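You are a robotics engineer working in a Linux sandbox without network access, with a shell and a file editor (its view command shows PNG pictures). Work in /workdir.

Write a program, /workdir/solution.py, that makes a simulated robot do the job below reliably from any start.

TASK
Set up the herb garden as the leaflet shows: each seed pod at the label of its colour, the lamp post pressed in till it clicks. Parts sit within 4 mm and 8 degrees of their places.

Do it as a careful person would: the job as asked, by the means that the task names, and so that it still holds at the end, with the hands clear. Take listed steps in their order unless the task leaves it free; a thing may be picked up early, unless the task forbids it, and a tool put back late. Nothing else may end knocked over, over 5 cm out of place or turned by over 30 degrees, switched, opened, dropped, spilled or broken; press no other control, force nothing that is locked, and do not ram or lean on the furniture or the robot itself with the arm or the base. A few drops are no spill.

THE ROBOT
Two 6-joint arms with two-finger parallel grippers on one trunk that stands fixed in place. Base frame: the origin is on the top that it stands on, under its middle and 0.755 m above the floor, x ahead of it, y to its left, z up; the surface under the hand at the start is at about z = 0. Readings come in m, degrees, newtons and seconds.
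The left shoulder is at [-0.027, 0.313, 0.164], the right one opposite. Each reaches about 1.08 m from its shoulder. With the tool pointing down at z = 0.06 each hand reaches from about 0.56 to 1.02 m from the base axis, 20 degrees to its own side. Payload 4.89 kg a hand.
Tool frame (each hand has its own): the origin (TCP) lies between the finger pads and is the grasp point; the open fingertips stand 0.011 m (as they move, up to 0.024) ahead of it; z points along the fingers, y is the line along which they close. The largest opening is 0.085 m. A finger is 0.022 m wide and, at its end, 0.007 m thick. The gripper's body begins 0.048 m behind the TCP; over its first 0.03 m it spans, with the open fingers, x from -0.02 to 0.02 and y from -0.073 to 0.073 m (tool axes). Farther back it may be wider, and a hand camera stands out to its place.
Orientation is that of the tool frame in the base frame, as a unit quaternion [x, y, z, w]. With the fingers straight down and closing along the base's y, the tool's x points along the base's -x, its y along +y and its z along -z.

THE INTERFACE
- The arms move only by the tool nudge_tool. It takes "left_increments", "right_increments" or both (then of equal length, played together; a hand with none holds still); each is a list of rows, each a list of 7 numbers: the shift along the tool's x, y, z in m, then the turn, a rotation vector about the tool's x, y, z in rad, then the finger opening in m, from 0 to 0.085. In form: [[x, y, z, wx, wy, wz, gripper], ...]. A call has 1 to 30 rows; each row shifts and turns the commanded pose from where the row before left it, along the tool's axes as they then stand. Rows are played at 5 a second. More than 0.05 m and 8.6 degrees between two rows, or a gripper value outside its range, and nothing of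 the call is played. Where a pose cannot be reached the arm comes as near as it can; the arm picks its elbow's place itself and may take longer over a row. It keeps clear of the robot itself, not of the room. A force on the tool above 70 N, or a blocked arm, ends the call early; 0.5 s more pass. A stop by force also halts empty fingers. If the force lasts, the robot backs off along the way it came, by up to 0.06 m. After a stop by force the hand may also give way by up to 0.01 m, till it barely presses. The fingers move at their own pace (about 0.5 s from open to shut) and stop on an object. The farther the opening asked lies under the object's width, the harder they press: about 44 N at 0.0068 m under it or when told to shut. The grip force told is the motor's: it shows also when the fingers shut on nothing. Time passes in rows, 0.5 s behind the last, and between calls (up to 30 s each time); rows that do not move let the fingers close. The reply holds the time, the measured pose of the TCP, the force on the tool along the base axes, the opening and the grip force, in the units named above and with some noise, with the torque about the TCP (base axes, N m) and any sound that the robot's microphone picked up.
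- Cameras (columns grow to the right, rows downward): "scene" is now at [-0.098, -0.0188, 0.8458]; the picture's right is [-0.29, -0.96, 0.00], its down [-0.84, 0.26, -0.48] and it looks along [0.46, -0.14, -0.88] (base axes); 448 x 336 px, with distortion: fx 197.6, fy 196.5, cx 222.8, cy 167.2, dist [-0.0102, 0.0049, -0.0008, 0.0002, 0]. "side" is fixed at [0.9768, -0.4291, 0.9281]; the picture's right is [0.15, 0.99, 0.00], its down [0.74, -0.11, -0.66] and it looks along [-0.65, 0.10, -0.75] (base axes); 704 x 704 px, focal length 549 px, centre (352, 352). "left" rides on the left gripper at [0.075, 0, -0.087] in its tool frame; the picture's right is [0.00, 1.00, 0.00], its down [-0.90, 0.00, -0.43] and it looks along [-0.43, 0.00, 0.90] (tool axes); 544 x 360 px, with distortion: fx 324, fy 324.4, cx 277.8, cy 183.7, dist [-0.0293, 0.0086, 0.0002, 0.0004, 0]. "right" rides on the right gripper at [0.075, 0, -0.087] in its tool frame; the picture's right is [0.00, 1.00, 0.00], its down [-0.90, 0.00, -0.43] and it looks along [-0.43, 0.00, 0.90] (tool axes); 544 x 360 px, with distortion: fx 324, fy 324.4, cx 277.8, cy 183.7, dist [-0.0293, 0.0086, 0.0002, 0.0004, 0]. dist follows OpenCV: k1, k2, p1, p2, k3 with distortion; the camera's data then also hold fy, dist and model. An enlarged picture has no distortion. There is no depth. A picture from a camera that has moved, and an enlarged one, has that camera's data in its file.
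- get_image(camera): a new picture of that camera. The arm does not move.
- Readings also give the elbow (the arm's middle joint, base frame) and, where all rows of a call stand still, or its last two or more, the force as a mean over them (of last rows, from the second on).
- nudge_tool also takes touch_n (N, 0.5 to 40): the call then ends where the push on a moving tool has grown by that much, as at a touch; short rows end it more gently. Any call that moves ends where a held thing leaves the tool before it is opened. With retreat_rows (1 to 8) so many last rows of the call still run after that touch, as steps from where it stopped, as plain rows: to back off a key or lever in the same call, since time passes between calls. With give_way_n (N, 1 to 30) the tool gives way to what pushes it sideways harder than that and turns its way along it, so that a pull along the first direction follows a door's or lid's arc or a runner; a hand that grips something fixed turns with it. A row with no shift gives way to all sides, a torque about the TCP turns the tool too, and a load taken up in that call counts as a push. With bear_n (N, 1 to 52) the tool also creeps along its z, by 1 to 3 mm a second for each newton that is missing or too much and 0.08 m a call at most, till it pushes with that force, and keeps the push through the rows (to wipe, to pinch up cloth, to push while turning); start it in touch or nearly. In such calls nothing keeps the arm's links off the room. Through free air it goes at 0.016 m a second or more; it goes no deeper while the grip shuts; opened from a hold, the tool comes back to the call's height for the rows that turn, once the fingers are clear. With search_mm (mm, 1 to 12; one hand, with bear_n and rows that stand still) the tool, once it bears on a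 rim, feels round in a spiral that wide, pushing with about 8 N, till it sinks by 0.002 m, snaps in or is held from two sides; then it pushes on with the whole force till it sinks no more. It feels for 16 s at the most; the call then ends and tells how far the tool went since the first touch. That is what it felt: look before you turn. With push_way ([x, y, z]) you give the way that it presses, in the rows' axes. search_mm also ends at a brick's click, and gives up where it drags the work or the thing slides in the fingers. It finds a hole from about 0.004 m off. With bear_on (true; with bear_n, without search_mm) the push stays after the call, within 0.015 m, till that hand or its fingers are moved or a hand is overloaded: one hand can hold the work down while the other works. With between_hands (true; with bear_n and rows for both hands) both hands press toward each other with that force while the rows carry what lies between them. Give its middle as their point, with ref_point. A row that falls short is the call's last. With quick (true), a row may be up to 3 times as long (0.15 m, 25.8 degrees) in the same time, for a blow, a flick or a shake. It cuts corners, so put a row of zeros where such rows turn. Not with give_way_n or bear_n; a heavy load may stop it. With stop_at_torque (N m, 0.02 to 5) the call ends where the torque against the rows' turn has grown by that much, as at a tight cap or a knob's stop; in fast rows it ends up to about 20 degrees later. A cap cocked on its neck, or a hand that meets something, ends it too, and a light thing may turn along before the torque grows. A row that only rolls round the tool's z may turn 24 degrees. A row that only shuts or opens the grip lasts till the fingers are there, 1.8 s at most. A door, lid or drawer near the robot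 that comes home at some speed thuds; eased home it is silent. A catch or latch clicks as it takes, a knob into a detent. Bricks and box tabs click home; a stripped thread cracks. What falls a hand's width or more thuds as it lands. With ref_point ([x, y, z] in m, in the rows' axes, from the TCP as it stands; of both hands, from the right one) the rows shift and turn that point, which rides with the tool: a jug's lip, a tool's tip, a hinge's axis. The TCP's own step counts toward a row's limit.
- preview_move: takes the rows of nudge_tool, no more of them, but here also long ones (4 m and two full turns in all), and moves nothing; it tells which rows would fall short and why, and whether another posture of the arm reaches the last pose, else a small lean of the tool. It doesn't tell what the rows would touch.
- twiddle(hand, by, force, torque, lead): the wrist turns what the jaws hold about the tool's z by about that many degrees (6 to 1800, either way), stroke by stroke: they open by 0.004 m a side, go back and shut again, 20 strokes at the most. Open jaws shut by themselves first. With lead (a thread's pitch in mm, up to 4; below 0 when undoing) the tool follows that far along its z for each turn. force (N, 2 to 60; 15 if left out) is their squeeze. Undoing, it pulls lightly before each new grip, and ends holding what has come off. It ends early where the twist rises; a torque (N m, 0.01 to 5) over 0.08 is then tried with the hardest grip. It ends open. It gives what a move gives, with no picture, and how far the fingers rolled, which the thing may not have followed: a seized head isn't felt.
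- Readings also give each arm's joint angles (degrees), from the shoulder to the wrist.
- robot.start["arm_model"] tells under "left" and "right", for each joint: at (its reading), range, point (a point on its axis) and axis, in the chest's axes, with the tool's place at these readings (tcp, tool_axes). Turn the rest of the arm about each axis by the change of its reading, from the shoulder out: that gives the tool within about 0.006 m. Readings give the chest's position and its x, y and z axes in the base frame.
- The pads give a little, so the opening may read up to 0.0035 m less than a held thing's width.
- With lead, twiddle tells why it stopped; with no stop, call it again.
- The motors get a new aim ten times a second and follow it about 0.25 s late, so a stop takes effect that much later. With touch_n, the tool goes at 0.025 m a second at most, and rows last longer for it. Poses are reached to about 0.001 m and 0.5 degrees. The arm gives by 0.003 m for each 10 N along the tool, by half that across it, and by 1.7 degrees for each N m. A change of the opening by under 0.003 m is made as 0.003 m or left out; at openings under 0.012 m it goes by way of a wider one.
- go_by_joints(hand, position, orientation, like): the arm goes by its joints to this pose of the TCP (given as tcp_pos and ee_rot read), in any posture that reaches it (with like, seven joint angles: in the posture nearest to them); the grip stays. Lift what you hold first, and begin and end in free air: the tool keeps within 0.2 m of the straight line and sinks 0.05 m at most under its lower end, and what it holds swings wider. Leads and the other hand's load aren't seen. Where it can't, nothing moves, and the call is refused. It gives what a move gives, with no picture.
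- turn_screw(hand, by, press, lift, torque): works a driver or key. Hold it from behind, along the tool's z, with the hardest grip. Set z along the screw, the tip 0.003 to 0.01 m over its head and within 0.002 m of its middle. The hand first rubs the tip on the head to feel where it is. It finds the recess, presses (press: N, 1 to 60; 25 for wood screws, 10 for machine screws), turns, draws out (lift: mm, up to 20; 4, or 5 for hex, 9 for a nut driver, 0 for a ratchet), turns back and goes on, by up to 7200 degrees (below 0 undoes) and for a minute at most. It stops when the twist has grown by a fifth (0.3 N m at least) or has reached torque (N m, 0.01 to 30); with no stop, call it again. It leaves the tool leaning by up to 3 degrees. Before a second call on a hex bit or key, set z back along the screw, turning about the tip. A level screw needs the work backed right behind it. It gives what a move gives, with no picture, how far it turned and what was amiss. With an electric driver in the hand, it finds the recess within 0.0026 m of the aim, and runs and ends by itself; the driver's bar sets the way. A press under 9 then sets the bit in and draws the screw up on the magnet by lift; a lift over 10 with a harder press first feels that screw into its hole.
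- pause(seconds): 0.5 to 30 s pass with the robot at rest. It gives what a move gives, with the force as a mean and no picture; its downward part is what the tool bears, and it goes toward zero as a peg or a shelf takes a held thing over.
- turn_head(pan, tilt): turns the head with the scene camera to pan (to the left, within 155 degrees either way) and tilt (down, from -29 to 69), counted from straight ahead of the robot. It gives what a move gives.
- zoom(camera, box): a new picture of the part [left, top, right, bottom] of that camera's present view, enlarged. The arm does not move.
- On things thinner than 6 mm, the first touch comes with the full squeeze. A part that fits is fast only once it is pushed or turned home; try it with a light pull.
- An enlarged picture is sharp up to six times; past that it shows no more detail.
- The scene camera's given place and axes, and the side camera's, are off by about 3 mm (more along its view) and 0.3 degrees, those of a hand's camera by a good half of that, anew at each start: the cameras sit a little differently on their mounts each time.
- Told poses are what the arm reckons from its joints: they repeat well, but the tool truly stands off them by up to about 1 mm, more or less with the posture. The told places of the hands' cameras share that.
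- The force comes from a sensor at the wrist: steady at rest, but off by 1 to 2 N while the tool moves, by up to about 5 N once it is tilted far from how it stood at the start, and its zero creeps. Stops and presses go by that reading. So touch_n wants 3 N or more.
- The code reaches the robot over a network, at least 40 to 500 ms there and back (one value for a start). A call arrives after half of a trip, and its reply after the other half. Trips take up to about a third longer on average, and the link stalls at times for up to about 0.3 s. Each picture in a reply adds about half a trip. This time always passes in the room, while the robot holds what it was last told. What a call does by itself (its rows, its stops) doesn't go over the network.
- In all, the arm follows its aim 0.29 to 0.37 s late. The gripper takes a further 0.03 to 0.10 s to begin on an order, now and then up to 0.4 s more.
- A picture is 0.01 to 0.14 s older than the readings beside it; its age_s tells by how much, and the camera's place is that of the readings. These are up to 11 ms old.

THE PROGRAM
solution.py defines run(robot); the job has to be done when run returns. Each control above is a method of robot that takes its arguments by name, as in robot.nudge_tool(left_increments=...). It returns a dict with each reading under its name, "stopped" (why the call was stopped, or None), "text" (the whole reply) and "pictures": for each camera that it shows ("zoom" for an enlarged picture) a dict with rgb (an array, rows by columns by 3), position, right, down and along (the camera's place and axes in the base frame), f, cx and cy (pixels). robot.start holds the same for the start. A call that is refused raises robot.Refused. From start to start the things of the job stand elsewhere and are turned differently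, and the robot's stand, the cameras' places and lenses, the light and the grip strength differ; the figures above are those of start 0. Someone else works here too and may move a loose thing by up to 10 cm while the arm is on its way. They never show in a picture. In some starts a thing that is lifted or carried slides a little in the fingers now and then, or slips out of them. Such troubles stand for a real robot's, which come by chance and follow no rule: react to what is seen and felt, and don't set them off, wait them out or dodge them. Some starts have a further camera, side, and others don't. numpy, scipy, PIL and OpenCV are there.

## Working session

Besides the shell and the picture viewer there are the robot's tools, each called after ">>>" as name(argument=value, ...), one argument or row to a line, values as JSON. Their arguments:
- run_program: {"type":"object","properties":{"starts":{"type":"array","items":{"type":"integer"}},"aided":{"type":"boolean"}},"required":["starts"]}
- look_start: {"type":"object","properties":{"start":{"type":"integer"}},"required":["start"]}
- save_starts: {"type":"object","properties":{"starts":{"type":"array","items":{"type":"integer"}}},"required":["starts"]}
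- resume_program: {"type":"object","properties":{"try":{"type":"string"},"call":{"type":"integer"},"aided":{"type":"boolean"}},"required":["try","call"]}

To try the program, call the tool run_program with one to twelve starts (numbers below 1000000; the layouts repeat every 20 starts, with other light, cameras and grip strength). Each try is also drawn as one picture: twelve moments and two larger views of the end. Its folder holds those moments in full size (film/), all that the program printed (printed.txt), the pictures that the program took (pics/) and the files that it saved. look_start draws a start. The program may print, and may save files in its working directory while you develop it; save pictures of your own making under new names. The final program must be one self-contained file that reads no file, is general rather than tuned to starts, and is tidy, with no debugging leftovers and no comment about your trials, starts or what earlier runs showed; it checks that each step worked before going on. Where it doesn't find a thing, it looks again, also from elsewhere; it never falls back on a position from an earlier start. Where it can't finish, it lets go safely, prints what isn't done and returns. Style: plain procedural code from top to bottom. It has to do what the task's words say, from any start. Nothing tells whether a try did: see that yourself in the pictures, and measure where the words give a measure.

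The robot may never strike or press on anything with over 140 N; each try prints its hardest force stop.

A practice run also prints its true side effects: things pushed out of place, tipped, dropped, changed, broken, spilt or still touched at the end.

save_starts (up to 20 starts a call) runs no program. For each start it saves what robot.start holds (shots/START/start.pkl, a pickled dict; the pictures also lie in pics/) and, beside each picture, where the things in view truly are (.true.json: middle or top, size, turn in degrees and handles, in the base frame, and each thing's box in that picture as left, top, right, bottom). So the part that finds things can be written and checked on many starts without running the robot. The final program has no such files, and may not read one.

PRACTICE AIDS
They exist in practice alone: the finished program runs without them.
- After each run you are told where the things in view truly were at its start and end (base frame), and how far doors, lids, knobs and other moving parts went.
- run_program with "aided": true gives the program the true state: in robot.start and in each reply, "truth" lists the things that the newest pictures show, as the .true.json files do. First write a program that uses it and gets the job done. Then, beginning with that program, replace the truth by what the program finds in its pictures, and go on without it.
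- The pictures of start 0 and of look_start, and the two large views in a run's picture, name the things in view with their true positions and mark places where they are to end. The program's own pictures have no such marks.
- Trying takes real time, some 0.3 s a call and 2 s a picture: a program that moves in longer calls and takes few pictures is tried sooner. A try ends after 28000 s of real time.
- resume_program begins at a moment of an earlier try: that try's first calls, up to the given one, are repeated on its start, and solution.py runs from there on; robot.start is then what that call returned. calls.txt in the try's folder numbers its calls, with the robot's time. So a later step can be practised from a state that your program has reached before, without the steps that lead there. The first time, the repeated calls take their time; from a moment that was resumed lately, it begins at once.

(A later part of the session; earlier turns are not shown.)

```bash
cd /workdir; sed -n 480,900p solution.py
```

```text
class Unfinished(Exception):
    """The job cannot go on."""


def begin(robot):
    start = robot.start
    state.update(robot=robot, reading=start, lens=start["pictures"], mount={hand: np.eye(4) for hand in SIDES},
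                 opening={hand: WIDE for hand in SIDES}, loose={hand: [] for hand in SIDES},
                 spots={hand: [] for hand in SIDES}, calibrated=[], busy=None, clicked=False,
                 placed={"tank": dict(kind="tank", offset=pose()), "pen": dict(kind="pen", offset=pose((*PEN, 0))),
                         "socket": dict(kind="socket", offset=pose((*SOCKET, 0)))})
    state["aim"] = {hand: measured(hand) for hand in SIDES}
    state["base"] = {hand: 1000 * np.add(start["arm_model"][hand]["point"][0], start["chest position"])[:2]
                     for hand in SIDES}


def measured(hand):
    result = pose(1000 * np.array(state["reading"][hand + "_tcp_pos"]))
    result[:3, :3] = Rotation.from_quat(state["reading"][hand + "_ee_rot"]).as_matrix()
    return result


def width_of(hand):
    return 1000 * state["reading"][hand + "_width"]


def tool(point, yaw=0, lean=0):
    """A hand that points down. With a lean it tips about its closing line, the wrist away from the camera."""
    return pose(point, yaw, lean) @ np.diag([-1.0, 1, -1, 1])


def from_base(hand, frame):
    return carried(frame, (0, 0, -WRIST_BACK))[:2] - state["base"][hand]


def arm_bearing(hand, frame):
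    x, y = from_base(hand, frame)
    return np.degrees(np.arctan2(y, x) + SIDES[hand] * np.arcsin(min(1, WRIST_ASIDE / np.hypot(x, y))))


def wrist_turn(hand, frame):
    """How far the last joint stands from the middle of its range."""
    return wrapped(np.degrees(np.arctan2(-frame[0, 1], frame[1, 1])) - arm_bearing(hand, frame))


def arm_normal(hand, frame):
    bearing = np.radians(arm_bearing(hand, frame))
    return np.array([-np.sin(bearing), np.cos(bearing), 0])


def wrist_joints(hand, frame):
    """The middles of the wrist's three housings."""
    normal, centre = arm_normal(hand, frame), carried(frame, (0, 0, -WRIST_BACK))
    back = np.cross(normal, frame[:3, 2])
    first = centre + WRIST_LINK * back / np.linalg.norm(back)
    return np.array([centre, first, first + SIDES[hand] * WRIST_ASIDE * normal])


def between(hand, first, last, stride, turn):
    """Poses from the first to the last: round the arm's base, and turning the way that the last joint allows."""
    spin = wrist_turn(hand, last) + arm_bearing(hand, last) - wrist_turn(hand, first) - arm_bearing(hand, first)
    tip = np.r_[0, 0, 0, untwist(inverse(pose(yaw=spin) @ first) @ last)[3:]]
    near, far = (complex(*from_base(hand, frame)) for frame in (first, last))
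    count = max(1, int(np.ceil(max(abs(spin) / turn, np.linalg.norm((last - first)[:3, 3]) / stride))))
    while True:
        path = [first]
        for share in np.arange(1, count + 1) / count:
            onward = pose(yaw=share * spin) @ first @ twist(share * tip)
            wrist = near * (far / near) ** share
            onward[:2, 3] += (wrist.real, wrist.imag) - from_base(hand, onward)
            onward[2, 3] = first[2, 3] + share * (last[2, 3] - first[2, 3])
            path.append(onward)
        steps = np.array([untwist(inverse(one) @ other) for one, other in zip(path, path[1:])])
        if (np.linalg.norm(steps.reshape(-1, 2, 3), axis=2) <= (stride, turn)).all():
            return path, steps
        count += 1 + count // 10


def rows_through(hand, targets, stride, turn=8.0, rest=1):
    rows, opening = [], state["opening"][hand] / 1000
    for first, last in zip([state["aim"][hand], *targets], targets):
        steps = np.vstack([between(hand, first, last, stride, turn)[1], np.zeros((rest, 6))])
        rows += np.c_[steps[:, :3] / 1000, np.radians(steps[:, 3:]), np.full(len(steps), opening)].tolist()
    return rows


def play(hand, rows, **options):
    """Play rows, and draw the pose that is taken to be commanded toward the measured one.
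    Returns whether all rows ran without a stop."""
    done = True
    for first in range(0, len(rows), 30):
        try:
            reading = state["robot"].nudge_tool(**{hand + "_increments": rows[first:first + 30]}, **options)
            state["reading"] = reading
            state["clicked"] |= bool(re.search("heard:.*(snap|click)", reading["text"]))
            done = not reading["stopped"] and "out of reach" not in reading["text"]
        except state["robot"].Refused:
            done = False
        if not done:
            break
    shift, turn = untwist(inverse(state["aim"][hand]) @ measured(hand)).reshape(2, 3)
    state["aim"][hand] = state["aim"][hand] @ twist(np.r_[shift * (0.6 if done and np.linalg.norm(shift) < 1.5 else 1),
                                                          turn * (0.3 if np.linalg.norm(turn) < 0.8 else 1)])
    return done


def move(hand, *targets, opening=None, stride=40, **options):
    """Move through the targets, by so many mm a row. Returns whether the hand got there."""
    if opening is not None:
        state["opening"][hand] = opening
    rows = rows_through(hand, targets, stride)
    state["aim"][hand] = targets[-1]
    return play(hand, rows, **options)


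def set_fingers(hand, opening):
    state["opening"][hand] = opening
    play(hand, [[0.0] * 6 + [opening / 1000]] * 3)


def reachable(hand, targets):
    rows = rows_through(hand, targets, 130, turn=45, rest=0)
    try:
        return "every row is in reach" in state["robot"].preview_move(**{hand + "_increments": rows})["text"]
    except state["robot"].Refused:
        return False


def camera_of(hand):
    return measured(hand) @ NOMINAL_CAMERA @ state["mount"][hand]


def look(hand, points=None, margin=25):
    """A view from the hand's camera: all of it, or enlarged round the given points."""
    lens = state["lens"][hand]
    size = np.array(lens["rgb"].shape[1::-1], float)
    middle, half = size / 2, size / 2
    if points is not None:
        pixels = project(dict(eye=camera_of(hand), f=lens["f"], centre=np.array([lens["cx"], lens["cy"]])), points)
        low, high = pixels.min(0) - margin, pixels.max(0) + margin
        half = size / 2 * np.clip(((high - low) / size).max(), 0.2, 1)
        middle = np.clip((low + high) / 2, half, size - half)
    window = [int(round(value)) for value in (*(middle - half), *(middle + half))]
    shot = state["robot"].zoom(camera=hand, box=window)["pictures"]["zoom"]
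    fingers = solids_at(np.array([box(*b) for b in finger_boxes(width_of(hand))]), measured(hand))
    return make_view(shot, state["mount"][hand], fingers)


def viewing(point, distance, yaw, lean=25.59):
    """The hand's pose at which its camera looks at the point from that far. By default it looks straight down."""
    camera = tool((0, 0, 0), yaw, lean) @ NOMINAL_CAMERA
    return tool(np.array(point) - distance * camera[:3, 2] - camera[:3, 3], yaw, lean)


def in_reach(hand, frame):
    return (255 < np.linalg.norm(from_base(hand, frame)) < 800 and abs(wrist_turn(hand, frame)) < 165
            and abs(arm_normal(hand, frame) @ frame[:3, 2]) < 0.85)


def turn_between(hand, one, other):
    return abs(wrist_turn(hand, one) + arm_bearing(hand, one) - wrist_turn(hand, other) - arm_bearing(hand, other))


def way_over(start, end, height=HIGH):
    """The poses of a way that rises to the height, crosses and comes down."""
    if apart(start, end) < 12 and np.linalg.norm(untwist(inverse(start) @ end)[3:]) < 10:
        return [end]
    return ([raised(start, height - start[2, 3])] * bool(start[2, 3] < height - 1)
            + [raised(end, height - end[2, 3])] * bool(end[2, 3] < height - 1) + [end])


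def travel(hand, end, opening, height=HIGH):
    return move(hand, *way_over(state["aim"][hand], end, height), opening=opening)


def park(hand):
    x, y = state["base"][hand] + ((270, 140) if hand == "left" else (140, -500))
    travel(hand, tool((x, y, 350)), WIDE, 330)


def stand_over(hand, point, distance, yaws, lean=25.59):
    """Bring the camera to look at the point, with the first of these turns of the hand that the arm reaches."""
    for slant in (lean, lean + 12, lean - 12):
        for yaw in yaws:
            target = viewing(point, distance, yaw, slant)
            way = way_over(state["aim"][hand], target)
            if in_reach(hand, target) and reachable(hand, way) and move(hand, *way, opening=WIDE):
                return True
    return False


def near_turns(hand, yaw=None):
    """Turns of the hand all round, beginning with the given or the present one."""
    if yaw is None:
        yaw = np.degrees(np.arctan2(-state["aim"][hand][0, 1], state["aim"][hand][1, 1]))
    return [yaw + step for step in sorted(range(-150, 181, 30), key=abs)]


# ---------------------------------------------------------------- finding things

# The height of the trays' floors, the parts that each hand sees to, and where it begins to look for them.
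TRAY = 6
KINDS = {"left": ("deck", "lamp", "post", "gauge", "circulator"), "right": ("basket", "pod", "dome")}
FIRST_LOOK = {"left": (375, 150), "right": (390, -465)}
# The share of a part's edges that a picture has to confirm, and points on its top whose colour is checked.
LEAST = {"tank": 0.7, "deck": 0.68, "lamp": 0.7, "post": 0.4, "gauge": 0.42, "circulator": 0.42, "basket": 0.48,
         "pod": 0.4, "dome": 0.4}
FACES = {"basket": np.vstack([ring(13, 46, 5), ring(10, 46, 5)]), "pod": ring(8, 56, 3), "gauge": ring(4, 65, 2),
         "dome": ring(9, 34, 3), "circulator": rectangle(-16, 16, -11, 11, 28, 3), "tank": ring(20, 4, 9),
         "post": rectangle(-6, 6, -4, 4, 190, 1.5), "deck": line((-120, -15, 11), (60, -15, 11), 20),
         "lamp": line((-120, -55, 31), (120, -55, 31), 20)}
# The ways in which a part may lie when it has fallen: its pitch and roll.
RESTS = {"basket": [(74, 0), (180, 0)], "pod": [(85, 0), (180, 0)], "dome": [(90, 0), (180, 0)], "gauge": [(86, 0)],
         "post": [(90, 0), (0, 90)], "circulator": [(90, 0), (0, 90), (150, 0), (0, 140)],
         "deck": [(0, 19), (0, -19), (12, 0), (-12, 0), (0, 45), (0, -45)],
         "lamp": [(0, 65), (0, 19), (0, 180), *itertools.product((-28, 28), (0, -40, -80))]}
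# How far a fit may shift and turn a part: one that stands, one that lies, and one that is seen from two sides.
STANDING, LYING, FREE = (20, 20, 1, 0.1, 0.1, 20), (20, 20, 1.5, 4, 4, 20), (10, 10, 10, 10, 10, 10)


def paint(view, frame, points):
    return sample(view["smooth"], project(view, carried(frame, points[:, :3]))[None])


def colours(view, frame, points):
    """Hue, saturation and brightness at points of a part."""
    return cv2.cvtColor(paint(view, frame, points), cv2.COLOR_RGB2HSV)[0]


def hue_of(shades):
    """The hue of the stronger colours among these."""
    return np.degrees(np.angle((shades[:, 1] ** 3 * np.exp(1j * np.radians(shades[:, 0]))).sum()))


def face_of(kind, frame):
    """Points that show a part's colour: on its top if it stands, else inside it."""
    return FACES[kind][:, :3] - (0, 0, 9 * (tilt_of(frame) > 30))


def stands_out(view, kind, frame):
    """Whether a part's top is of one colour, and differs from what shows round it beside the part's own flanks."""
    eye, around = view["eye"][:3, 3], FACES[kind][:, :3] * (1.6, 1.8, 1)
    within, without = (paint(view, frame, points)[0] for points in (FACES[kind], around))
    beside = ~hidden(2 * carried(frame, around) - eye, eye, solids_at(SHAPES[kind]["solids"], frame), 0)
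    scatter, contrast = (np.linalg.norm(within - other, axis=1) for other in (np.median(within, axis=0), without))
    return beside.any() and np.percentile(contrast[beside], 25) > max(12, np.percentile(scatter, 75))


def looks_like(view, kind, frame):
    face, lying = face_of(kind, frame), tilt_of(frame) > 30
    if inside(view, project(view, carried(frame, face))).mean() < (0.9 if SHAPES[kind]["size"] < 100 else 0.4):
        return False
    shades = colours(view, frame, face)
    hue, (saturation, value) = hue_of(shades), np.median(shades[:, 1:], axis=0)
    if kind == "basket":
        return np.percentile(shades[:, 2], 10) < 80 and saturation < 0.5
    if kind == "pod":
        dotted = lying or colours(view, frame, ring(1.5, 56, 1))[:, 2].mean() < 0.85 * value
        return saturation > 0.18 and value > 90 and dotted
    if kind == "gauge":
        return abs(hue - 27) < 18 and saturation > 0.3 and value > 150
    if kind == "circulator":
        grey = saturation < (0.15 if 55 < hue < 170 else 0.36)
        return value < 180 and grey and (lying or stands_out(view, kind, frame))
    if kind == "post":
        return value > 110 and saturation < 0.28 and (lying or stands_out(view, kind, frame))
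    if kind == "dome":
        return saturation < 0.4 and value > 80 and np.percentile(shades[:, 2], 10) > 0.7 * value
    return saturation < 0.3 and value > 90


def solids_of(parts):
    return np.concatenate([NOTHING] + [solids_at(SHAPES[part["kind"]]["solids"], part["frame"]) for part in parts])


def clearance(points, solids):
    """How near the points come to the solids."""
    return gaps(points, solids).min() if len(solids) else np.inf


def body_of(part):
    return carried(part["frame"], bulk(part["kind"]))


def lowest(kind, frame):
    return carried(frame, bulk(kind))[:, 2].min()


def resting(kind, frame, floor):
    """A part's pose when it lies turned like the frame on a floor of that height, with its middle over the origin."""
    return shifted(frame, (*-middle_of(kind, frame)[:2], floor - lowest(kind, frame)))


def frame_of(name):
    return state["tank"] @ state["placed"][name]["offset"]


def assembly(without=()):
    """The tank and all that is in place."""
    return [dict(kind=part["kind"], frame=frame_of(name)) for name, part in state["placed"].items()
            if name not in without and part["kind"] not in ("socket", *without)]


def landmark():
    """What shows where the garden stands: the tank, till the deck covers it."""
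    return "deck" if "deck" in state["placed"] else "tank"


def note_pose(name, frame):
    """Note where a part of the garden was seen. The tank and the deck take all the rest along."""
    if name in ("tank", "deck"):
        tank = frame @ inverse(state["placed"][name]["offset"])
        state["tank"] = pose((*tank[:2, 3], 0), yaw_of(tank))
    else:
        state["placed"][name]["offset"] = inverse(state["tank"]) @ frame


def corners(kind, frame, margin=0):
    size = SHAPES[kind]["size"] + margin
    return carried(frame, list(itertools.product((-size, size), (-size, size), (0, SHAPES[kind]["height"]))))


def search(view, kind, rests, known, least, near=None):
    """The parts of a kind that a picture shows resting in these ways beside the known things, the clearest first.
    A place counts for less where a try has failed before."""
    solids, hits, big = solids_of(known), [], SHAPES[kind]["size"] > 100
    core = np.vstack([FACES[kind][:, :3] - (0, 0, 2), (0, 0, 2)])
    for rest in rests:
        upright = tilt_of(rest) < 1
        free = (rough for rough in scan(view, kind, rest, near) if clearance(carried(rough, core), solids) > 0)
        for rough in leading(8 if big else 40, free):
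            frame, quality = fit([view], kind, rough, STANDING if upright else LYING, 9 if big else 3.5)
            if quality < least - 0.15:
                continue
            frame, quality = spot(view, kind, frame, 7, solids) if upright else fit([view], kind, frame, LYING, 1, solids)
            doubts = sum(alike(kind, frame, other) for other in state["doubts"][kind, len(rests) > 1])
            if quality > least and doubts < 2 and looks_like(view, kind, frame):
                hits.append(dict(kind=kind, frame=frame, overview=view, views=[],
                                 merit=quality + 0.5 * all_round(view, kind, frame, solids) - 0.5 * doubts,
                                 hue=hue_of(colours(view, frame, face_of(kind, frame)))))
    return distinct(hits)


def doubt(part, frame):
    """Note a failed try on a part at this pose. Those taken for standing and for fallen are kept apart."""
    state["doubts"][part["kind"], bool(part["views"])].append(frame)


def distinct(hits):
    """The best hit at each place."""
    found = []
    for hit in sorted(hits, key=lambda entry: -entry["merit"]):
        found += [hit] * (not any(alike(hit["kind"], hit["frame"], other["frame"], 1.5) for other in found))
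    return found


def alike(kind, one, other, sizes=0.7):
    """Whether a part at these two poses has its middle and its top at about the same places."""
    points = [(0, 0, SHAPES[kind]["height"] / 2), (0, 0, SHAPES[kind]["height"])]
    return np.linalg.norm(carried(one, points) - carried(other, points), axis=1).max() < sizes * SHAPES[kind]["size"]


def spot(view, kind, guess, slack, others, rise=1.0, least=0.35):
    """Find a part within so many mm of where it is expected."""
    part = SHAPES[kind]
    pitch = max(1.0, slack / 12)
    turn = np.degrees(1.5 * pitch / part["size"])
    yaws = np.arange(-4, 5) * turn if part["period"] else [0]
    rough = leading(3, sweep([view], kind, [guess @ pose(yaw=yaw) for yaw in yaws], grid(slack, pitch), pitch, others))
    fits = [fit([view], kind, frame, (2, 2, rise, 0.1, 0.1, 3), 1.5 * pitch, others, least=least)
            for frame in [guess] + rough]
    return max(fits, key=lambda hit: hit[1] * (1.2 if hit is fits[0] else 1))


def sight(view, name, slack, others=NOTHING, least=0.4):
    """Bring the pose of a part of the garden up to date. Returns whether the picture shows it about where it was."""
    part = state["placed"][name]
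    others = np.concatenate([others, solids_of(assembly(without=(name, "tank", "pen")))])
    frame, quality = spot(view, part["kind"], frame_of(name), slack, others, 0.1, 0.12)
    strayed = name not in ("tank", "deck") and apart(frame, state["tank"] @ part.setdefault("first", part["offset"])) > 6
    if quality > least and not strayed:
        note_pose(name, frame)
    return quality > least and not strayed


def garden_in(view):
    """The pose of the tank, or of the deck on it with all that it bears, as a picture shows it, or None."""
    kind, best, rating = landmark(), None, LEAST[landmark()]
    for rough in leading(8, scan(view, kind, state["placed"][kind]["offset"])):
        frame, cover = fit([view], kind, rough, STANDING, 9)[0], NOTHING
        if kind == "deck":
            change = frame @ inverse(frame_of(kind))
            if abs(yaw_of(change)) > 90:
                continue
            cover = solids_at(solids_of(assembly(without=("tank", "pen", "deck"))), change)
        frame, quality = fit([view], kind, frame, STANDING, 2, cover)
        if quality > rating and looks_like(view, kind, frame):
            best, rating = frame, quality
    return best


def find_garden(hand):
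    """Search the table for the garden, and look at it from right above."""
    middle = state["tank"][:2, 3] if "tank" in state else np.array([330, -130])
    places = [middle + step for step in ((0, 0), (0, 150), (0, -150), (120, 0), (-110, 0))]
    for _ in range(9):
        if places and stand_over(hand, (*places[0], 70), 420, near_turns(hand, 0)):
            frame = garden_in(look(hand))
            if frame is not None and np.linalg.norm(frame[:2, 3] - places[0]) < 45:
                note_pose(landmark(), frame)
                return
            places[1:1] = [frame[:2, 3]] if frame is not None else []
        del places[:1]
    raise Unfinished(f"the {landmark()} was not found")


def adjust(sights, frame):
    """The camera's pose on its mount and the thing's pose that agree best with several sights of that thing,
    and how many pixels its edges then miss by."""
    spread, total = np.array([2, 2, 2, 0.25, 0.25, 0.25, 20, 20, 0.1, 0.05, 0.05, 10]), np.zeros(12)
```

```bash
cd /workdir; sed -n 900,1300p solution.py
```

```text
    spread, total = np.array([2, 2, 2, 0.25, 0.25, 0.25, 20, 20, 0.1, 0.05, 0.05, 10]), np.zeros(12)
    pivot, moved = pose(frame[:3, 3]), frame
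    for tolerance in (5, 2, 1, 0.5, 0.3):
        rows, offsets = [], []
        for view, model, normals, seen in sights:
            view["eye"], points = view["told"] @ twist(total[:6]), carried(moved, model)
            rows.append(np.c_[-leverage(view, points, normals, view["eye"]), leverage(view, points, normals, pivot)])
            offsets.append(seen - (project(view, points) * normals).sum(1))
        offsets = np.concatenate(offsets)
        total += solve(np.vstack(rows), offsets, np.ones(len(offsets)), tolerance, total, spread)
        moved = pivot @ twist(total[6:]) @ inverse(pivot) @ frame
    return twist(total[:6]), moved, np.median(abs(offsets))


def edges_seen(view, kind, frame, others):
    """The edge points of a thing that a picture shows, with their normals and places in it, or None."""
    frame = spot(view, kind, frame, 8, others, 3)[0]
    frame, quality = fit([view], kind, frame, (5, 5, 5, 0.5, 0.5, 2), 1.0, others)
    if quality < 0.55:
        return None
    points, normals, offsets, found, _ = nearest_edges(view, kind, frame, 0.7, others)
    seen = (project(view, points) * normals).sum(1) + offsets
    return view, carried(inverse(frame), points[found]), normals[found], seen[found]


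def calibrate(hand):
    """Work out how the camera sits on the hand, from views of the garden from several sides."""
    kind = landmark()
    frame, sights = frame_of(kind), []
    bearing = arm_bearing(hand, tool(frame[:3, 3]))
    for turn, lean, distance, aside in ((0, 25, 400, 40), (-100, 8, 300, -30), (20, 0, 300, 0), (110, 30, 300, 30),
                                        (-50, 15, 350, 0), (60, 10, 350, -30)):
        middle = carried(frame, (aside, 0, SHAPES[kind]["height"]))
        if len(sights) < 4 and stand_over(hand, middle, distance, near_turns(hand, bearing + turn), lean):
            seen = edges_seen(look(hand), kind, frame, solids_of(assembly(without=("tank", "pen", "deck"))))
            sights += [seen] if seen else []
    if len(sights) < 3:
        return False
    mount, frame, miss = adjust(sights, frame)
    if miss < 0.5:
        state["mount"][hand] = mount
        note_pose(kind, frame)
    return miss < 0.5


def read_labels(hand):
    """The hue of the label at each hole."""
    for yaw in (0, 90, -90, 180):
        if stand_over(hand, carried(frame_of("deck"), (0, -20, 26)), 380, near_turns(hand, yaw_of(state["tank"]) + yaw)):
            view = look(hand)
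            if not sight(view, "deck", 8):
                find_garden(hand)
                continue
            hues = []
            for x, _ in HOLES:
                points = rectangle(x - 20, x + 20, -50, -42, 26, 2)[:, :3]
                there = carried(frame_of("deck"), points)
                seen = inside(view, project(view, there)) & ~hidden(there, view["eye"][:3, 3], view["fingers"], 2)
                if seen.mean() > 0.4:
                    hues.append(hue_of(colours(view, frame_of("deck"), points[seen])))
            if len(hues) == len(HOLES) and all(abs(wrapped(a - b)) > 20 for a, b in itertools.combinations(hues, 2)):
                return np.array(hues)
    raise Unfinished("the labels could not be read")


def wanted(part, step):
    """Whether a part serves for the step: a pod has to be of its label's colour."""
    if part["kind"] != step["kind"]:
        return False
    return part["kind"] != "pod" or abs(wrapped(state["labels"] - part["hue"])).argmin() == step["hole"]


def unaccounted(hand, kind):
    """How many parts of a kind are neither in place nor known to lie somewhere."""
    return (sum(step["kind"] == kind and step["name"] not in state["placed"] for step in STEPS)
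            - sum(part["kind"] == kind for part in state["loose"][hand]))


def bystanders(hand, part=None):
    return [other for other in state["loose"][hand] + assembly() if other is not part]


def ways_to_lie(kind, frame, ray):
    """Poses about the middle of a fallen part: turned any way, but a long one points about where it seemed to,
    and is also tried as far down the line of sight as the table lets it go."""
    part, (x, y, z) = SHAPES[kind], length_of(kind, frame)
    if is_small(kind):
        turns = [pose((0, 0, 0), yaw, pitch) @ pose(yaw=spin) for pitch in range(0, 181, 12)
                 for yaw in np.linspace(0, 360, 1 + int(30 * np.sin(np.radians(pitch))), endpoint=False)
                 for spin in range(0, part["period"] or 1, 15)]
    elif abs(z) > 0.95:
        turns = [twist(np.r_[0, 0, 0, tilt]) @ pose(yaw=spin) for tilt in grid(16, 4) for spin in range(0, 180, 15)]
    else:
        yaws = np.degrees(np.arctan2(y, x)) + np.arange(-12, 13, 3)
        rolls = range(-60, 61, 10) if kind == "deck" else range(0, part["period"], 18)
        turns = [pose((0, 0, 0), yaw + end, pitch, roll) @ pose(pitch=90 * (kind == "post"))
                 for yaw in yaws for end in range(0, part["period"], 180) for pitch in range(-48, 49, 8) for roll in rolls]
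    frames = [pose(middle_of(kind, frame)) @ turn @ pose(-middle_of(kind, pose())) for turn in turns]
    return frames + [shifted(way, ray * (TRAY / 2 - lowest(kind, way)) / ray[2]) for way in frames if not is_small(kind)]


def gap_under(kind, frame, others):
    """How far a part at this pose is from the table or whatever else could bear it."""
    return min(lowest(kind, frame), clearance(carried(frame, bulk(kind)), others) + 1)


def likelihood(views, kind, frame, others):
    """How well the views bear a pose out. It counts against it if the part would be sunk in something, or float."""
    gap = gap_under(kind, frame, others)
    share = np.mean([(confirmed(view, kind, frame, others)[0] - 0.3).sum() for view in views]) / len(SHAPES[kind]["edges"])
    return share - 0.04 * max(0, -1.5 - gap) - 0.005 * max(0, gap - TRAY - 2)


def examine(hand, part, others):
    """Work out from two near views how a fallen part lies. Returns whether it is there."""
    kind, views = part["kind"], part["views"]
    middle, pitch = middle_of(kind, part["frame"]), 4 if SHAPES[kind]["size"] > 100 else 2
    for lean, turn in ((25, 0), (0, 90)):
        eyes = {yaw + turn: (viewing(middle, 380, yaw + turn, lean) @ NOMINAL_CAMERA)[:3, 3] for yaw in near_turns(hand)}
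        yaws = sorted(eyes, key=lambda yaw: hidden(middle + grid(12, 12), eyes[yaw], others, 0).sum())
        if not stand_over(hand, middle, 380, yaws, lean):
            return False
        views.append(look(hand, corners(kind, part["frame"], 40)))
    ray = (middle - views[0]["eye"][:3, 3]) / np.linalg.norm(middle - views[0]["eye"][:3, 3])
    shifts = np.vstack([grid(2 * pitch, pitch) + depth * ray for depth in np.arange(-40, 41, pitch)])
    reach, step = (64, 4) if kind == "deck" else (27, 3)
    rough = leading(120, sweep(views[:1], kind, ways_to_lie(kind, part["frame"], ray), grid(reach, step), step, others))
    rough = leading(24, sweep([part["overview"], *views], kind, [part["frame"], *rough], shifts, pitch, others))
    fits = [fit(views, kind, frame, FREE, 2 * pitch, others) for frame in [part["frame"], *rough]]
    part["frame"], quality = max(fits, key=lambda hit: likelihood(views, kind, hit[0], others))
    part["hue"] = hue_of(colours(views[0], part["frame"], face_of(kind, part["frame"])))
    whole = sum(all_round(view, kind, part["frame"], others) for view in views) > 0.1 or (kind == "post" and quality > 0.6)
    # A long part may rest on things that it hides.
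    borne = lowest(kind, part["frame"]) > -4 and (gap_under(kind, part["frame"], others) < 20 or not is_small(kind))
    return quality > 0.45 and whole and borne and looks_like(views[0], kind, part["frame"])


def find_fallen(hand, step, views, least):
    """Search the views for the step's part lying on the table, on the garden, or leaning against that."""
    kind, hits = step["kind"], []
    known = [other for other in bystanders(hand) if not ("views" in other and wanted(other, step))]
    for view in views:
        for floors, near in (((TRAY / 2,), None), ((45, 82), carried(state["tank"], bulk("tank")))):
            rests = [resting(kind, pose((0, 0, 0), 0, *rest), floor) for rest in {(0, 0), *RESTS[kind]} for floor in floors]
            hits += search(view, kind, rests, known, least, near)
    hits = distinct(hit for hit in hits if wanted(hit, step))
    for part in hits[:3]:
        seen_at = part["frame"]
        if (examine(hand, part, solids_of(known)) and wanted(part, step)
                and not any(other["kind"] == kind and alike(kind, part["frame"], other["frame"]) for other in assembly())):
            loose = [other for other in state["loose"][hand] if clearance(body_of(part), solids_of([other])) > -4]
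            state["loose"][hand] = loose + [part]
            if kind == "post" and state["falls"]:
                # Its ends look alike, but only the foot snaps in: the lower end, or the one nearer to where it fell.
                part["frame"] = min(part["frame"], part["frame"] @ pose((0, 0, SHAPES[kind]["height"]), 0, 180),
                                    key=lambda end: np.linalg.norm(end[:2, 3] - state["falls"][-1]) + 2 * end[2, 3])
            return part
        state["doubts"][kind, True] += [seen_at] * 2
    return None


def watch_garden(hand):
    """A view of the garden, always from the same place. Its pose is brought up to date if it has been moved."""
    state.setdefault("home", state["tank"][:2, 3])
    if not stand_over(hand, (*state["home"], 0), 450, near_turns(hand, 45 * (1 + SIDES[hand]))):
        raise Unfinished("the garden is out of reach")
    view = look(hand)
    if not sight(view, landmark(), 8, least=LEAST[landmark()]):
        try:
            find_garden(hand)
        except Unfinished:
            # It may still be there, half hidden under a fallen part.
            if not sight(view, landmark(), 8):
                raise
    return view


def overviews(hand):
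    """Views of the hand's side of the table, of where a part fell, and of all round."""
    (x, y), side = FIRST_LOOK[hand], SIDES[hand]
    places = [(x, y, 0)] + [(*place, 0) for place in state["falls"][-1:]] + [(x, y - 150 * side, 90)]
    places += [(*state["tank"][:2, 3], 90), (x, y + 120 * side, -90), (x + 120, y, 0), (x - 120, y, 0),
               (480, -100, 90), (200, -100, -90)]
    for x, y, yaw in places:
        if stand_over(hand, (x, y, 0), 450, near_turns(hand, yaw + 45 * (1 + side))):
            yield look(hand)


def survey(hand, step):
    """Look over the loose parts, from more places if need be, and return one for the step. A part that fell comes
    first: it is sought where the pictures have changed since all was last in order."""
    state["loose"][hand] = []
    garden = watch_garden(hand)
    for count, view in enumerate(overviews(hand)):
        loose = state["loose"][hand]
        for kind in KINDS[hand]:
            if unaccounted(hand, kind) > 0:
                loose += search(view, kind, [pose((0, 0, TRAY))], bystanders(hand), LEAST[kind])[:unaccounted(hand, kind)]
        if "far" not in state and loose:
            state["far"] = max(body_of(part)[:, 0].max() for part in loose)
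        missing = any(unaccounted(hand, kind) for kind in KINDS[hand])
        if state["in order"] is None or not (count or state["falls"] or missing):
            state["in order"] = garden, view
        fitting, part = [part for part in loose if wanted(part, step)], None
        if count == 0 and (state["falls"] or not fitting):
            part = find_fallen(hand, step, list(map(changes, (garden, view), state["in order"])), 0.3)
        elif not fitting:
            part = find_fallen(hand, step, [view], LEAST[step["kind"]])
        if part or fitting:
            return part or max(fitting, key=lambda hit: hit["frame"][0, 3] + 300 * hit["merit"])
    return None


# ---------------------------------------------------------------- taking and carrying a part

def hold_at(point, deep, width, gap, squeeze, yaws=range(0, 360, 15), least=0):
    """A way to hold a part: where, how far the fingertips reach down past that, the width there, the open fingers'
    gap to each side, how far under the width they shut, the turns of the hand, and the least reach that holds."""
    return dict(point=point, deep=deep, width=width, gap=gap, squeeze=squeeze, yaws=yaws, least=least)


HOLDS = {
    "circulator": [hold_at((0, 0, 33), 4.2, 10.2, 6, 11), hold_at((0, 0, 16), 9, 29.5, 6, 8, (0, 180)),
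                   hold_at((0, 0, 16), 9, 39.5, 6, 8, (90, 270))],
    "deck": [hold_at((0, -46, 19), 7, 18, 7, 18, (0, 180))],
    "gauge": [hold_at((0, 0, 56), 17, 18.8, 7, 8)],
    "basket": [hold_at((0, 0, 35.5), 13.5, 42.8, 4.5, 5.5)],
    "pod": [hold_at((0, 0, 45), 13, 24.9, 6, 5.5)],
    "dome": [hold_at((0, 0, 13), 10, 42.2, 4, 5.5)],
    "post": [hold_at((0, 0, z), 15, width, 9, 12, (yaw, yaw + 180), -5)
             for z in (160, 95) for width, yaw in ((12, 0), (16, 90))],
    "lamp": [hold_at((0, -6, 22), 16, 22.7, 7, 22, (90, 270))],
}
# Up to this height a part ends sunk in what it goes into, so that the fingertips cannot follow it there.
SUNK = {"gauge": 50, "basket": 34, "pod": 43}


def open_width(grip):
    return grip["width"] + 2 * grip["gap"]


@functools.lru_cache
def hand_points(opening):
    """Points on the fingers, the gripper's body and the camera, in the tool frame."""
    body = [(-20, 20, -70, 70, -78, -48), (-38, 38, -45, 45, -150, -78), (45, 105, -30, 30, -120, -70)]
    return np.vstack([box_edges(*b, 4) for b in finger_boxes(opening)] + [box_edges(*b, 10) for b in body])[:, :3]


def fits_round(grip):
    """Whether the open hand is clear of the part that it is to grip."""
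    return clearance(carried(grip["hand"], hand_points(open_width(grip))), SHAPES[grip["kind"]]["solids"]) > 0.5


@functools.lru_cache
def grips_on(kind):
    """All grips on a part, with the hand's pose in the part's frame, in families that differ in the hand's turn only."""
    families = []
    for (rank, hold), lean in itertools.product(enumerate(HOLDS[kind]), range(-170, 181, 10)):
        sin, cos = abs(np.sin(np.radians(lean))), abs(np.cos(np.radians(lean)))
        full = max(0, hold["deep"] - 11 * sin) / max(cos, 0.4) if abs(lean) < 80 else 7
        for depth in [full] + [depth for depth in (7, 4.5, 2, 0, -2.5, -5) if hold["least"] <= depth < full - 1]:
            family = [dict(hold, kind=kind, yaw=yaw, depth=depth, shallow=depth < full, makeshift=False,
                           cost=2 * rank + 0.4 * (hold["deep"] - full) + full - depth,
                           hand=tool(hold["point"], yaw, lean) @ pose((0, 0, depth - fingertip(hold["width"]))))
                      for yaw in hold["yaws"]]
            families.append(list(filter(fits_round, family)))
    return families


def pinches(part):
    """Makeshift grips from above on a part, across whatever it offers, each in a family of its own."""
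    kind, small, length = part["kind"], is_small(part["kind"]), length_of(part["kind"], part["frame"])
    yaws, grips = np.degrees(np.arctan2(length[1], length[0])) + np.arange(0, 360, 15 if small else 180), []
    for along, yaw, lean in itertools.product([0] if small else range(-80, 81, 40), yaws, (0, 15, -15, 30, -30)):
        at = inverse(part["frame"]) @ tool(middle_of(kind, part["frame"]) + along * length, yaw, lean)
        x, y, _ = carried(inverse(at), bulk(kind)).T
        low, high = y[abs(x) < 13].min(), y[abs(x) < 13].max()
        if high - low < WIDE - 10:
            hold = hold_at(carried(at, (0, (low + high) / 2, 0)), 4, round(high - low), 4, 4)
            at = at @ pose((0, (low + high) / 2, (6 if small else 4) - fingertip(hold["width"])))
            grips.append(dict(hold, kind=kind, yaw=0, depth=6, shallow=False, makeshift=True, hand=at,
                              cost=(high - low + abs(along)) / 10))
    return [[grip] for grip in grips if fits_round(grip)]


def short_of_seat(grip, held):
    """How high over its seat a part is when the fingertips are just clear of what it goes into."""
    tips = carried(inverse(held), [(x, 0, fingertip(grip["width"])) for x in (-11, 11)])
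    return max(0, SUNK.get(grip["kind"], -99) + 1.5 - tips[:, 2].min())


def backdrop(x):
    """How high the leaflet, which leans behind the farthest parts, may stand at this distance."""
    return np.minimum(2 * (x - state["far"] - 35), 270)


def room_for(hand, frame, grip, solids, floor):
    """How near the open hand and the wrist come to the things about them, up to 8 mm."""
    local = hand_points(open_width(grip))
    points, joints = carried(frame, local), wrist_joints(hand, frame)
    if ((points[:, 2] < np.maximum(floor + 1.5, backdrop(points[:, 0]))).any()
            or (joints[:, 2] < WRIST_RADIUS + np.maximum(45, backdrop(joints[:, 0] + 40))).any()):
        return -1
    near = solids[gaps(frame[None, :3, 3], solids)[0] < 170]
    return min(clearance(points[local[:, 2] < fingertip(grip["width"]) - 2], near),
               clearance(joints, solids) - WRIST_RADIUS, 8)


def cells(points):
    return tuple(np.clip(points[:, :2] / 5 + 250, 0, 499).astype(int).T)


def skyline(hand, part):
    """A map of how high things stand, for carrying the part. A part that is unaccounted for may stand anywhere."""
    # The post is drawn so far out of its holder that it clears that even if it slides down in the fingers.
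    ground = max([100 if part["kind"] == "post" else 40 if hand == "left" else 20]
                 + [TRAY + SHAPES[kind]["height"] for kind in KINDS[hand] if unaccounted(hand, kind) > 0])
    heights = np.tile(np.maximum(ground, backdrop(5 * (np.arange(500.0) - 250)))[:, None], 500)
    for other in bystanders(hand, part):
        points = body_of(other)
        np.maximum.at(heights, cells(points), points[:, 2])
    return cv2.dilate(heights, cv2.getStructuringElement(cv2.MORPH_ELLIPSE, (7, 7)))


def way_above(hand, heights, load, stops):
    """The poses of a way through the stops that rises just enough to keep the load and the wrist over the heights."""
    legs = [between(hand, first, last, 8, 2)[0][:-1] for first, last in zip(stops, stops[1:])]
    path, needs = [*itertools.chain(*legs), stops[-1]], []
    underside = np.vstack([ring(0.7 * WRIST_RADIUS, -0.7 * WRIST_RADIUS, 20)[:, :3], (0, 0, -WRIST_RADIUS)])
    for frame in path:
        points = np.vstack([carried(frame, load), *(joint + underside for joint in wrist_joints(hand, frame))])
        needs.append(frame[2, 3] + 8 + (heights[cells(points)] - points[:, 2]).max())
    needs[0], needs[-1] = max(needs[0], stops[0][2, 3]), max(needs[-1], stops[-1][2, 3])
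    levels = np.maximum.accumulate(needs)[1:]
    levels = levels.max() - (levels.max() - levels) // 25 * 25
    way, leg_of = [], np.repeat(range(len(legs)), [len(leg) for leg in legs])
    for (level, _), span in itertools.groupby(range(len(levels)), key=lambda at: (levels[at], leg_of[at])):
        span = list(span)
        way += [raised(frame, level - frame[2, 3]) for frame in (path[span[0]], path[span[-1] + 1])]
    return way


def low_way(hand, part, grip, held, start, end):
    """The lowest way to carry the part, straight or round the near side. It ends at or above the end."""
    heights = skyline(hand, part)
    load = np.vstack([carried(held, bulk(part["kind"])), hand_points(grip["width"])])
    path = between(hand, start, end, 20, 5)[0]
    ways = [way_above(hand, heights, load, [start, end])]
    for back, turning in itertools.product((50, 85, 115), (True, False)):
        vias = [shifted(path[int(share * len(path))], (-back, 0, 0)) for share in (0.25, 0.8)]
        vias = [via if turning else shifted(start, (via - start)[:3, 3]) for via in vias]
        if apart(start, end) > 150 and all(in_reach(hand, via) and carried(via, load)[:, 0].min() > 90 for via in vias):
            ways.append(way_above(hand, heights, load, [start, *vias, end]))
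    return min(ways, key=lambda way: max(frame[2, 3] for frame in way) + 30 * (way is not ways[0]))


def openings(hand, family, frame, sunk, solids, limit):
    """The grips of a family that the hand can take on a part at this pose, tilted no more than the limit:
    each with the hand's pose, its room and what that pose costs."""
    found = []
    for grip in family:
        at = raised(frame, sunk and short_of_seat(grip, inverse(grip["hand"]))) @ grip["hand"]
        tilt = 180 - tilt_of(at)
        if tilt < limit and (limit > 45 or not grip["shallow"]) and in_reach(hand, at):
            room = room_for(hand, at, grip, solids, lowest(grip["kind"], frame))
            cost = tilt / 16 + (tilt / 45) ** 2 + 1.5 * (at[2, 0] < -0.1) - 0.3 * room
            # Where the hand has failed before, another tilt is tried, and then another way to close.
            misses = [other for other in state["misses"] if apart(at, other) < 30 and abs(at[:3, 1] @ other[:3, 1]) > 0.9]
            cost += 8 * sum(abs(at - other)[:3, :3].max() < 0.3 for other in misses)
            found += [(grip, at, room, cost)] * bool(room > 0.5 and len(misses) < 3)
    return found


def plan(hand, part, families, ends, sunk, limit):
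    """Choose a grip on the part and one of the ends for it: in reach, with room, and with little tilting and turning.
    Returns the grip and the part's pose at that end, or None."""
    period, solids, options = SHAPES[part["kind"]]["period"], solids_of(bystanders(hand, part)), []
    for family in families:
        picks = openings(hand, family, part["frame"], False, solids, limit)
        for end in ends if picks else []:
            lays = openings(hand, family, end, sunk, solids, limit)
            for (grip, pick, room, cost), (other, lay, other_room, other_cost) in itertools.product(picks, lays):
                if period == 0 or (grip["yaw"] - other["yaw"]) % period == 0:
                    turning = turn_between(hand, state["aim"][hand], pick) + turn_between(hand, pick, lay)
                    total = grip["cost"] + cost + other_cost + turning / 120 - min(room, other_room)
                    # Held this way round, the lamp hides the post from the camera.
                    total += 6 * (part["kind"] == "lamp" and grip["yaw"] == 90)
                    options.append((total, grip, pick, lay, end @ pose(yaw=other["yaw"] - grip["yaw"])))
    refused = collections.Counter()
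    for _, grip, pick, lay, end in sorted(options, key=lambda option: option[0]):
        # After three refusals, a turn of the hand is not asked about again.
        keys = [tuple(np.round(frame[:3, :3] / 0.2).ravel()) + (frame is pick,) for frame in (pick, lay)]
        if refused.total() < 80 and max(refused[key] for key in keys) < 3:
            way = low_way(hand, part, grip, inverse(grip["hand"]), pick, lay)
            if reachable(hand, way_over(state["aim"][hand], pick) + way + [lay]):
                return grip, end
            refused.update(keys)
    return None


def holding(hand, grip):
```

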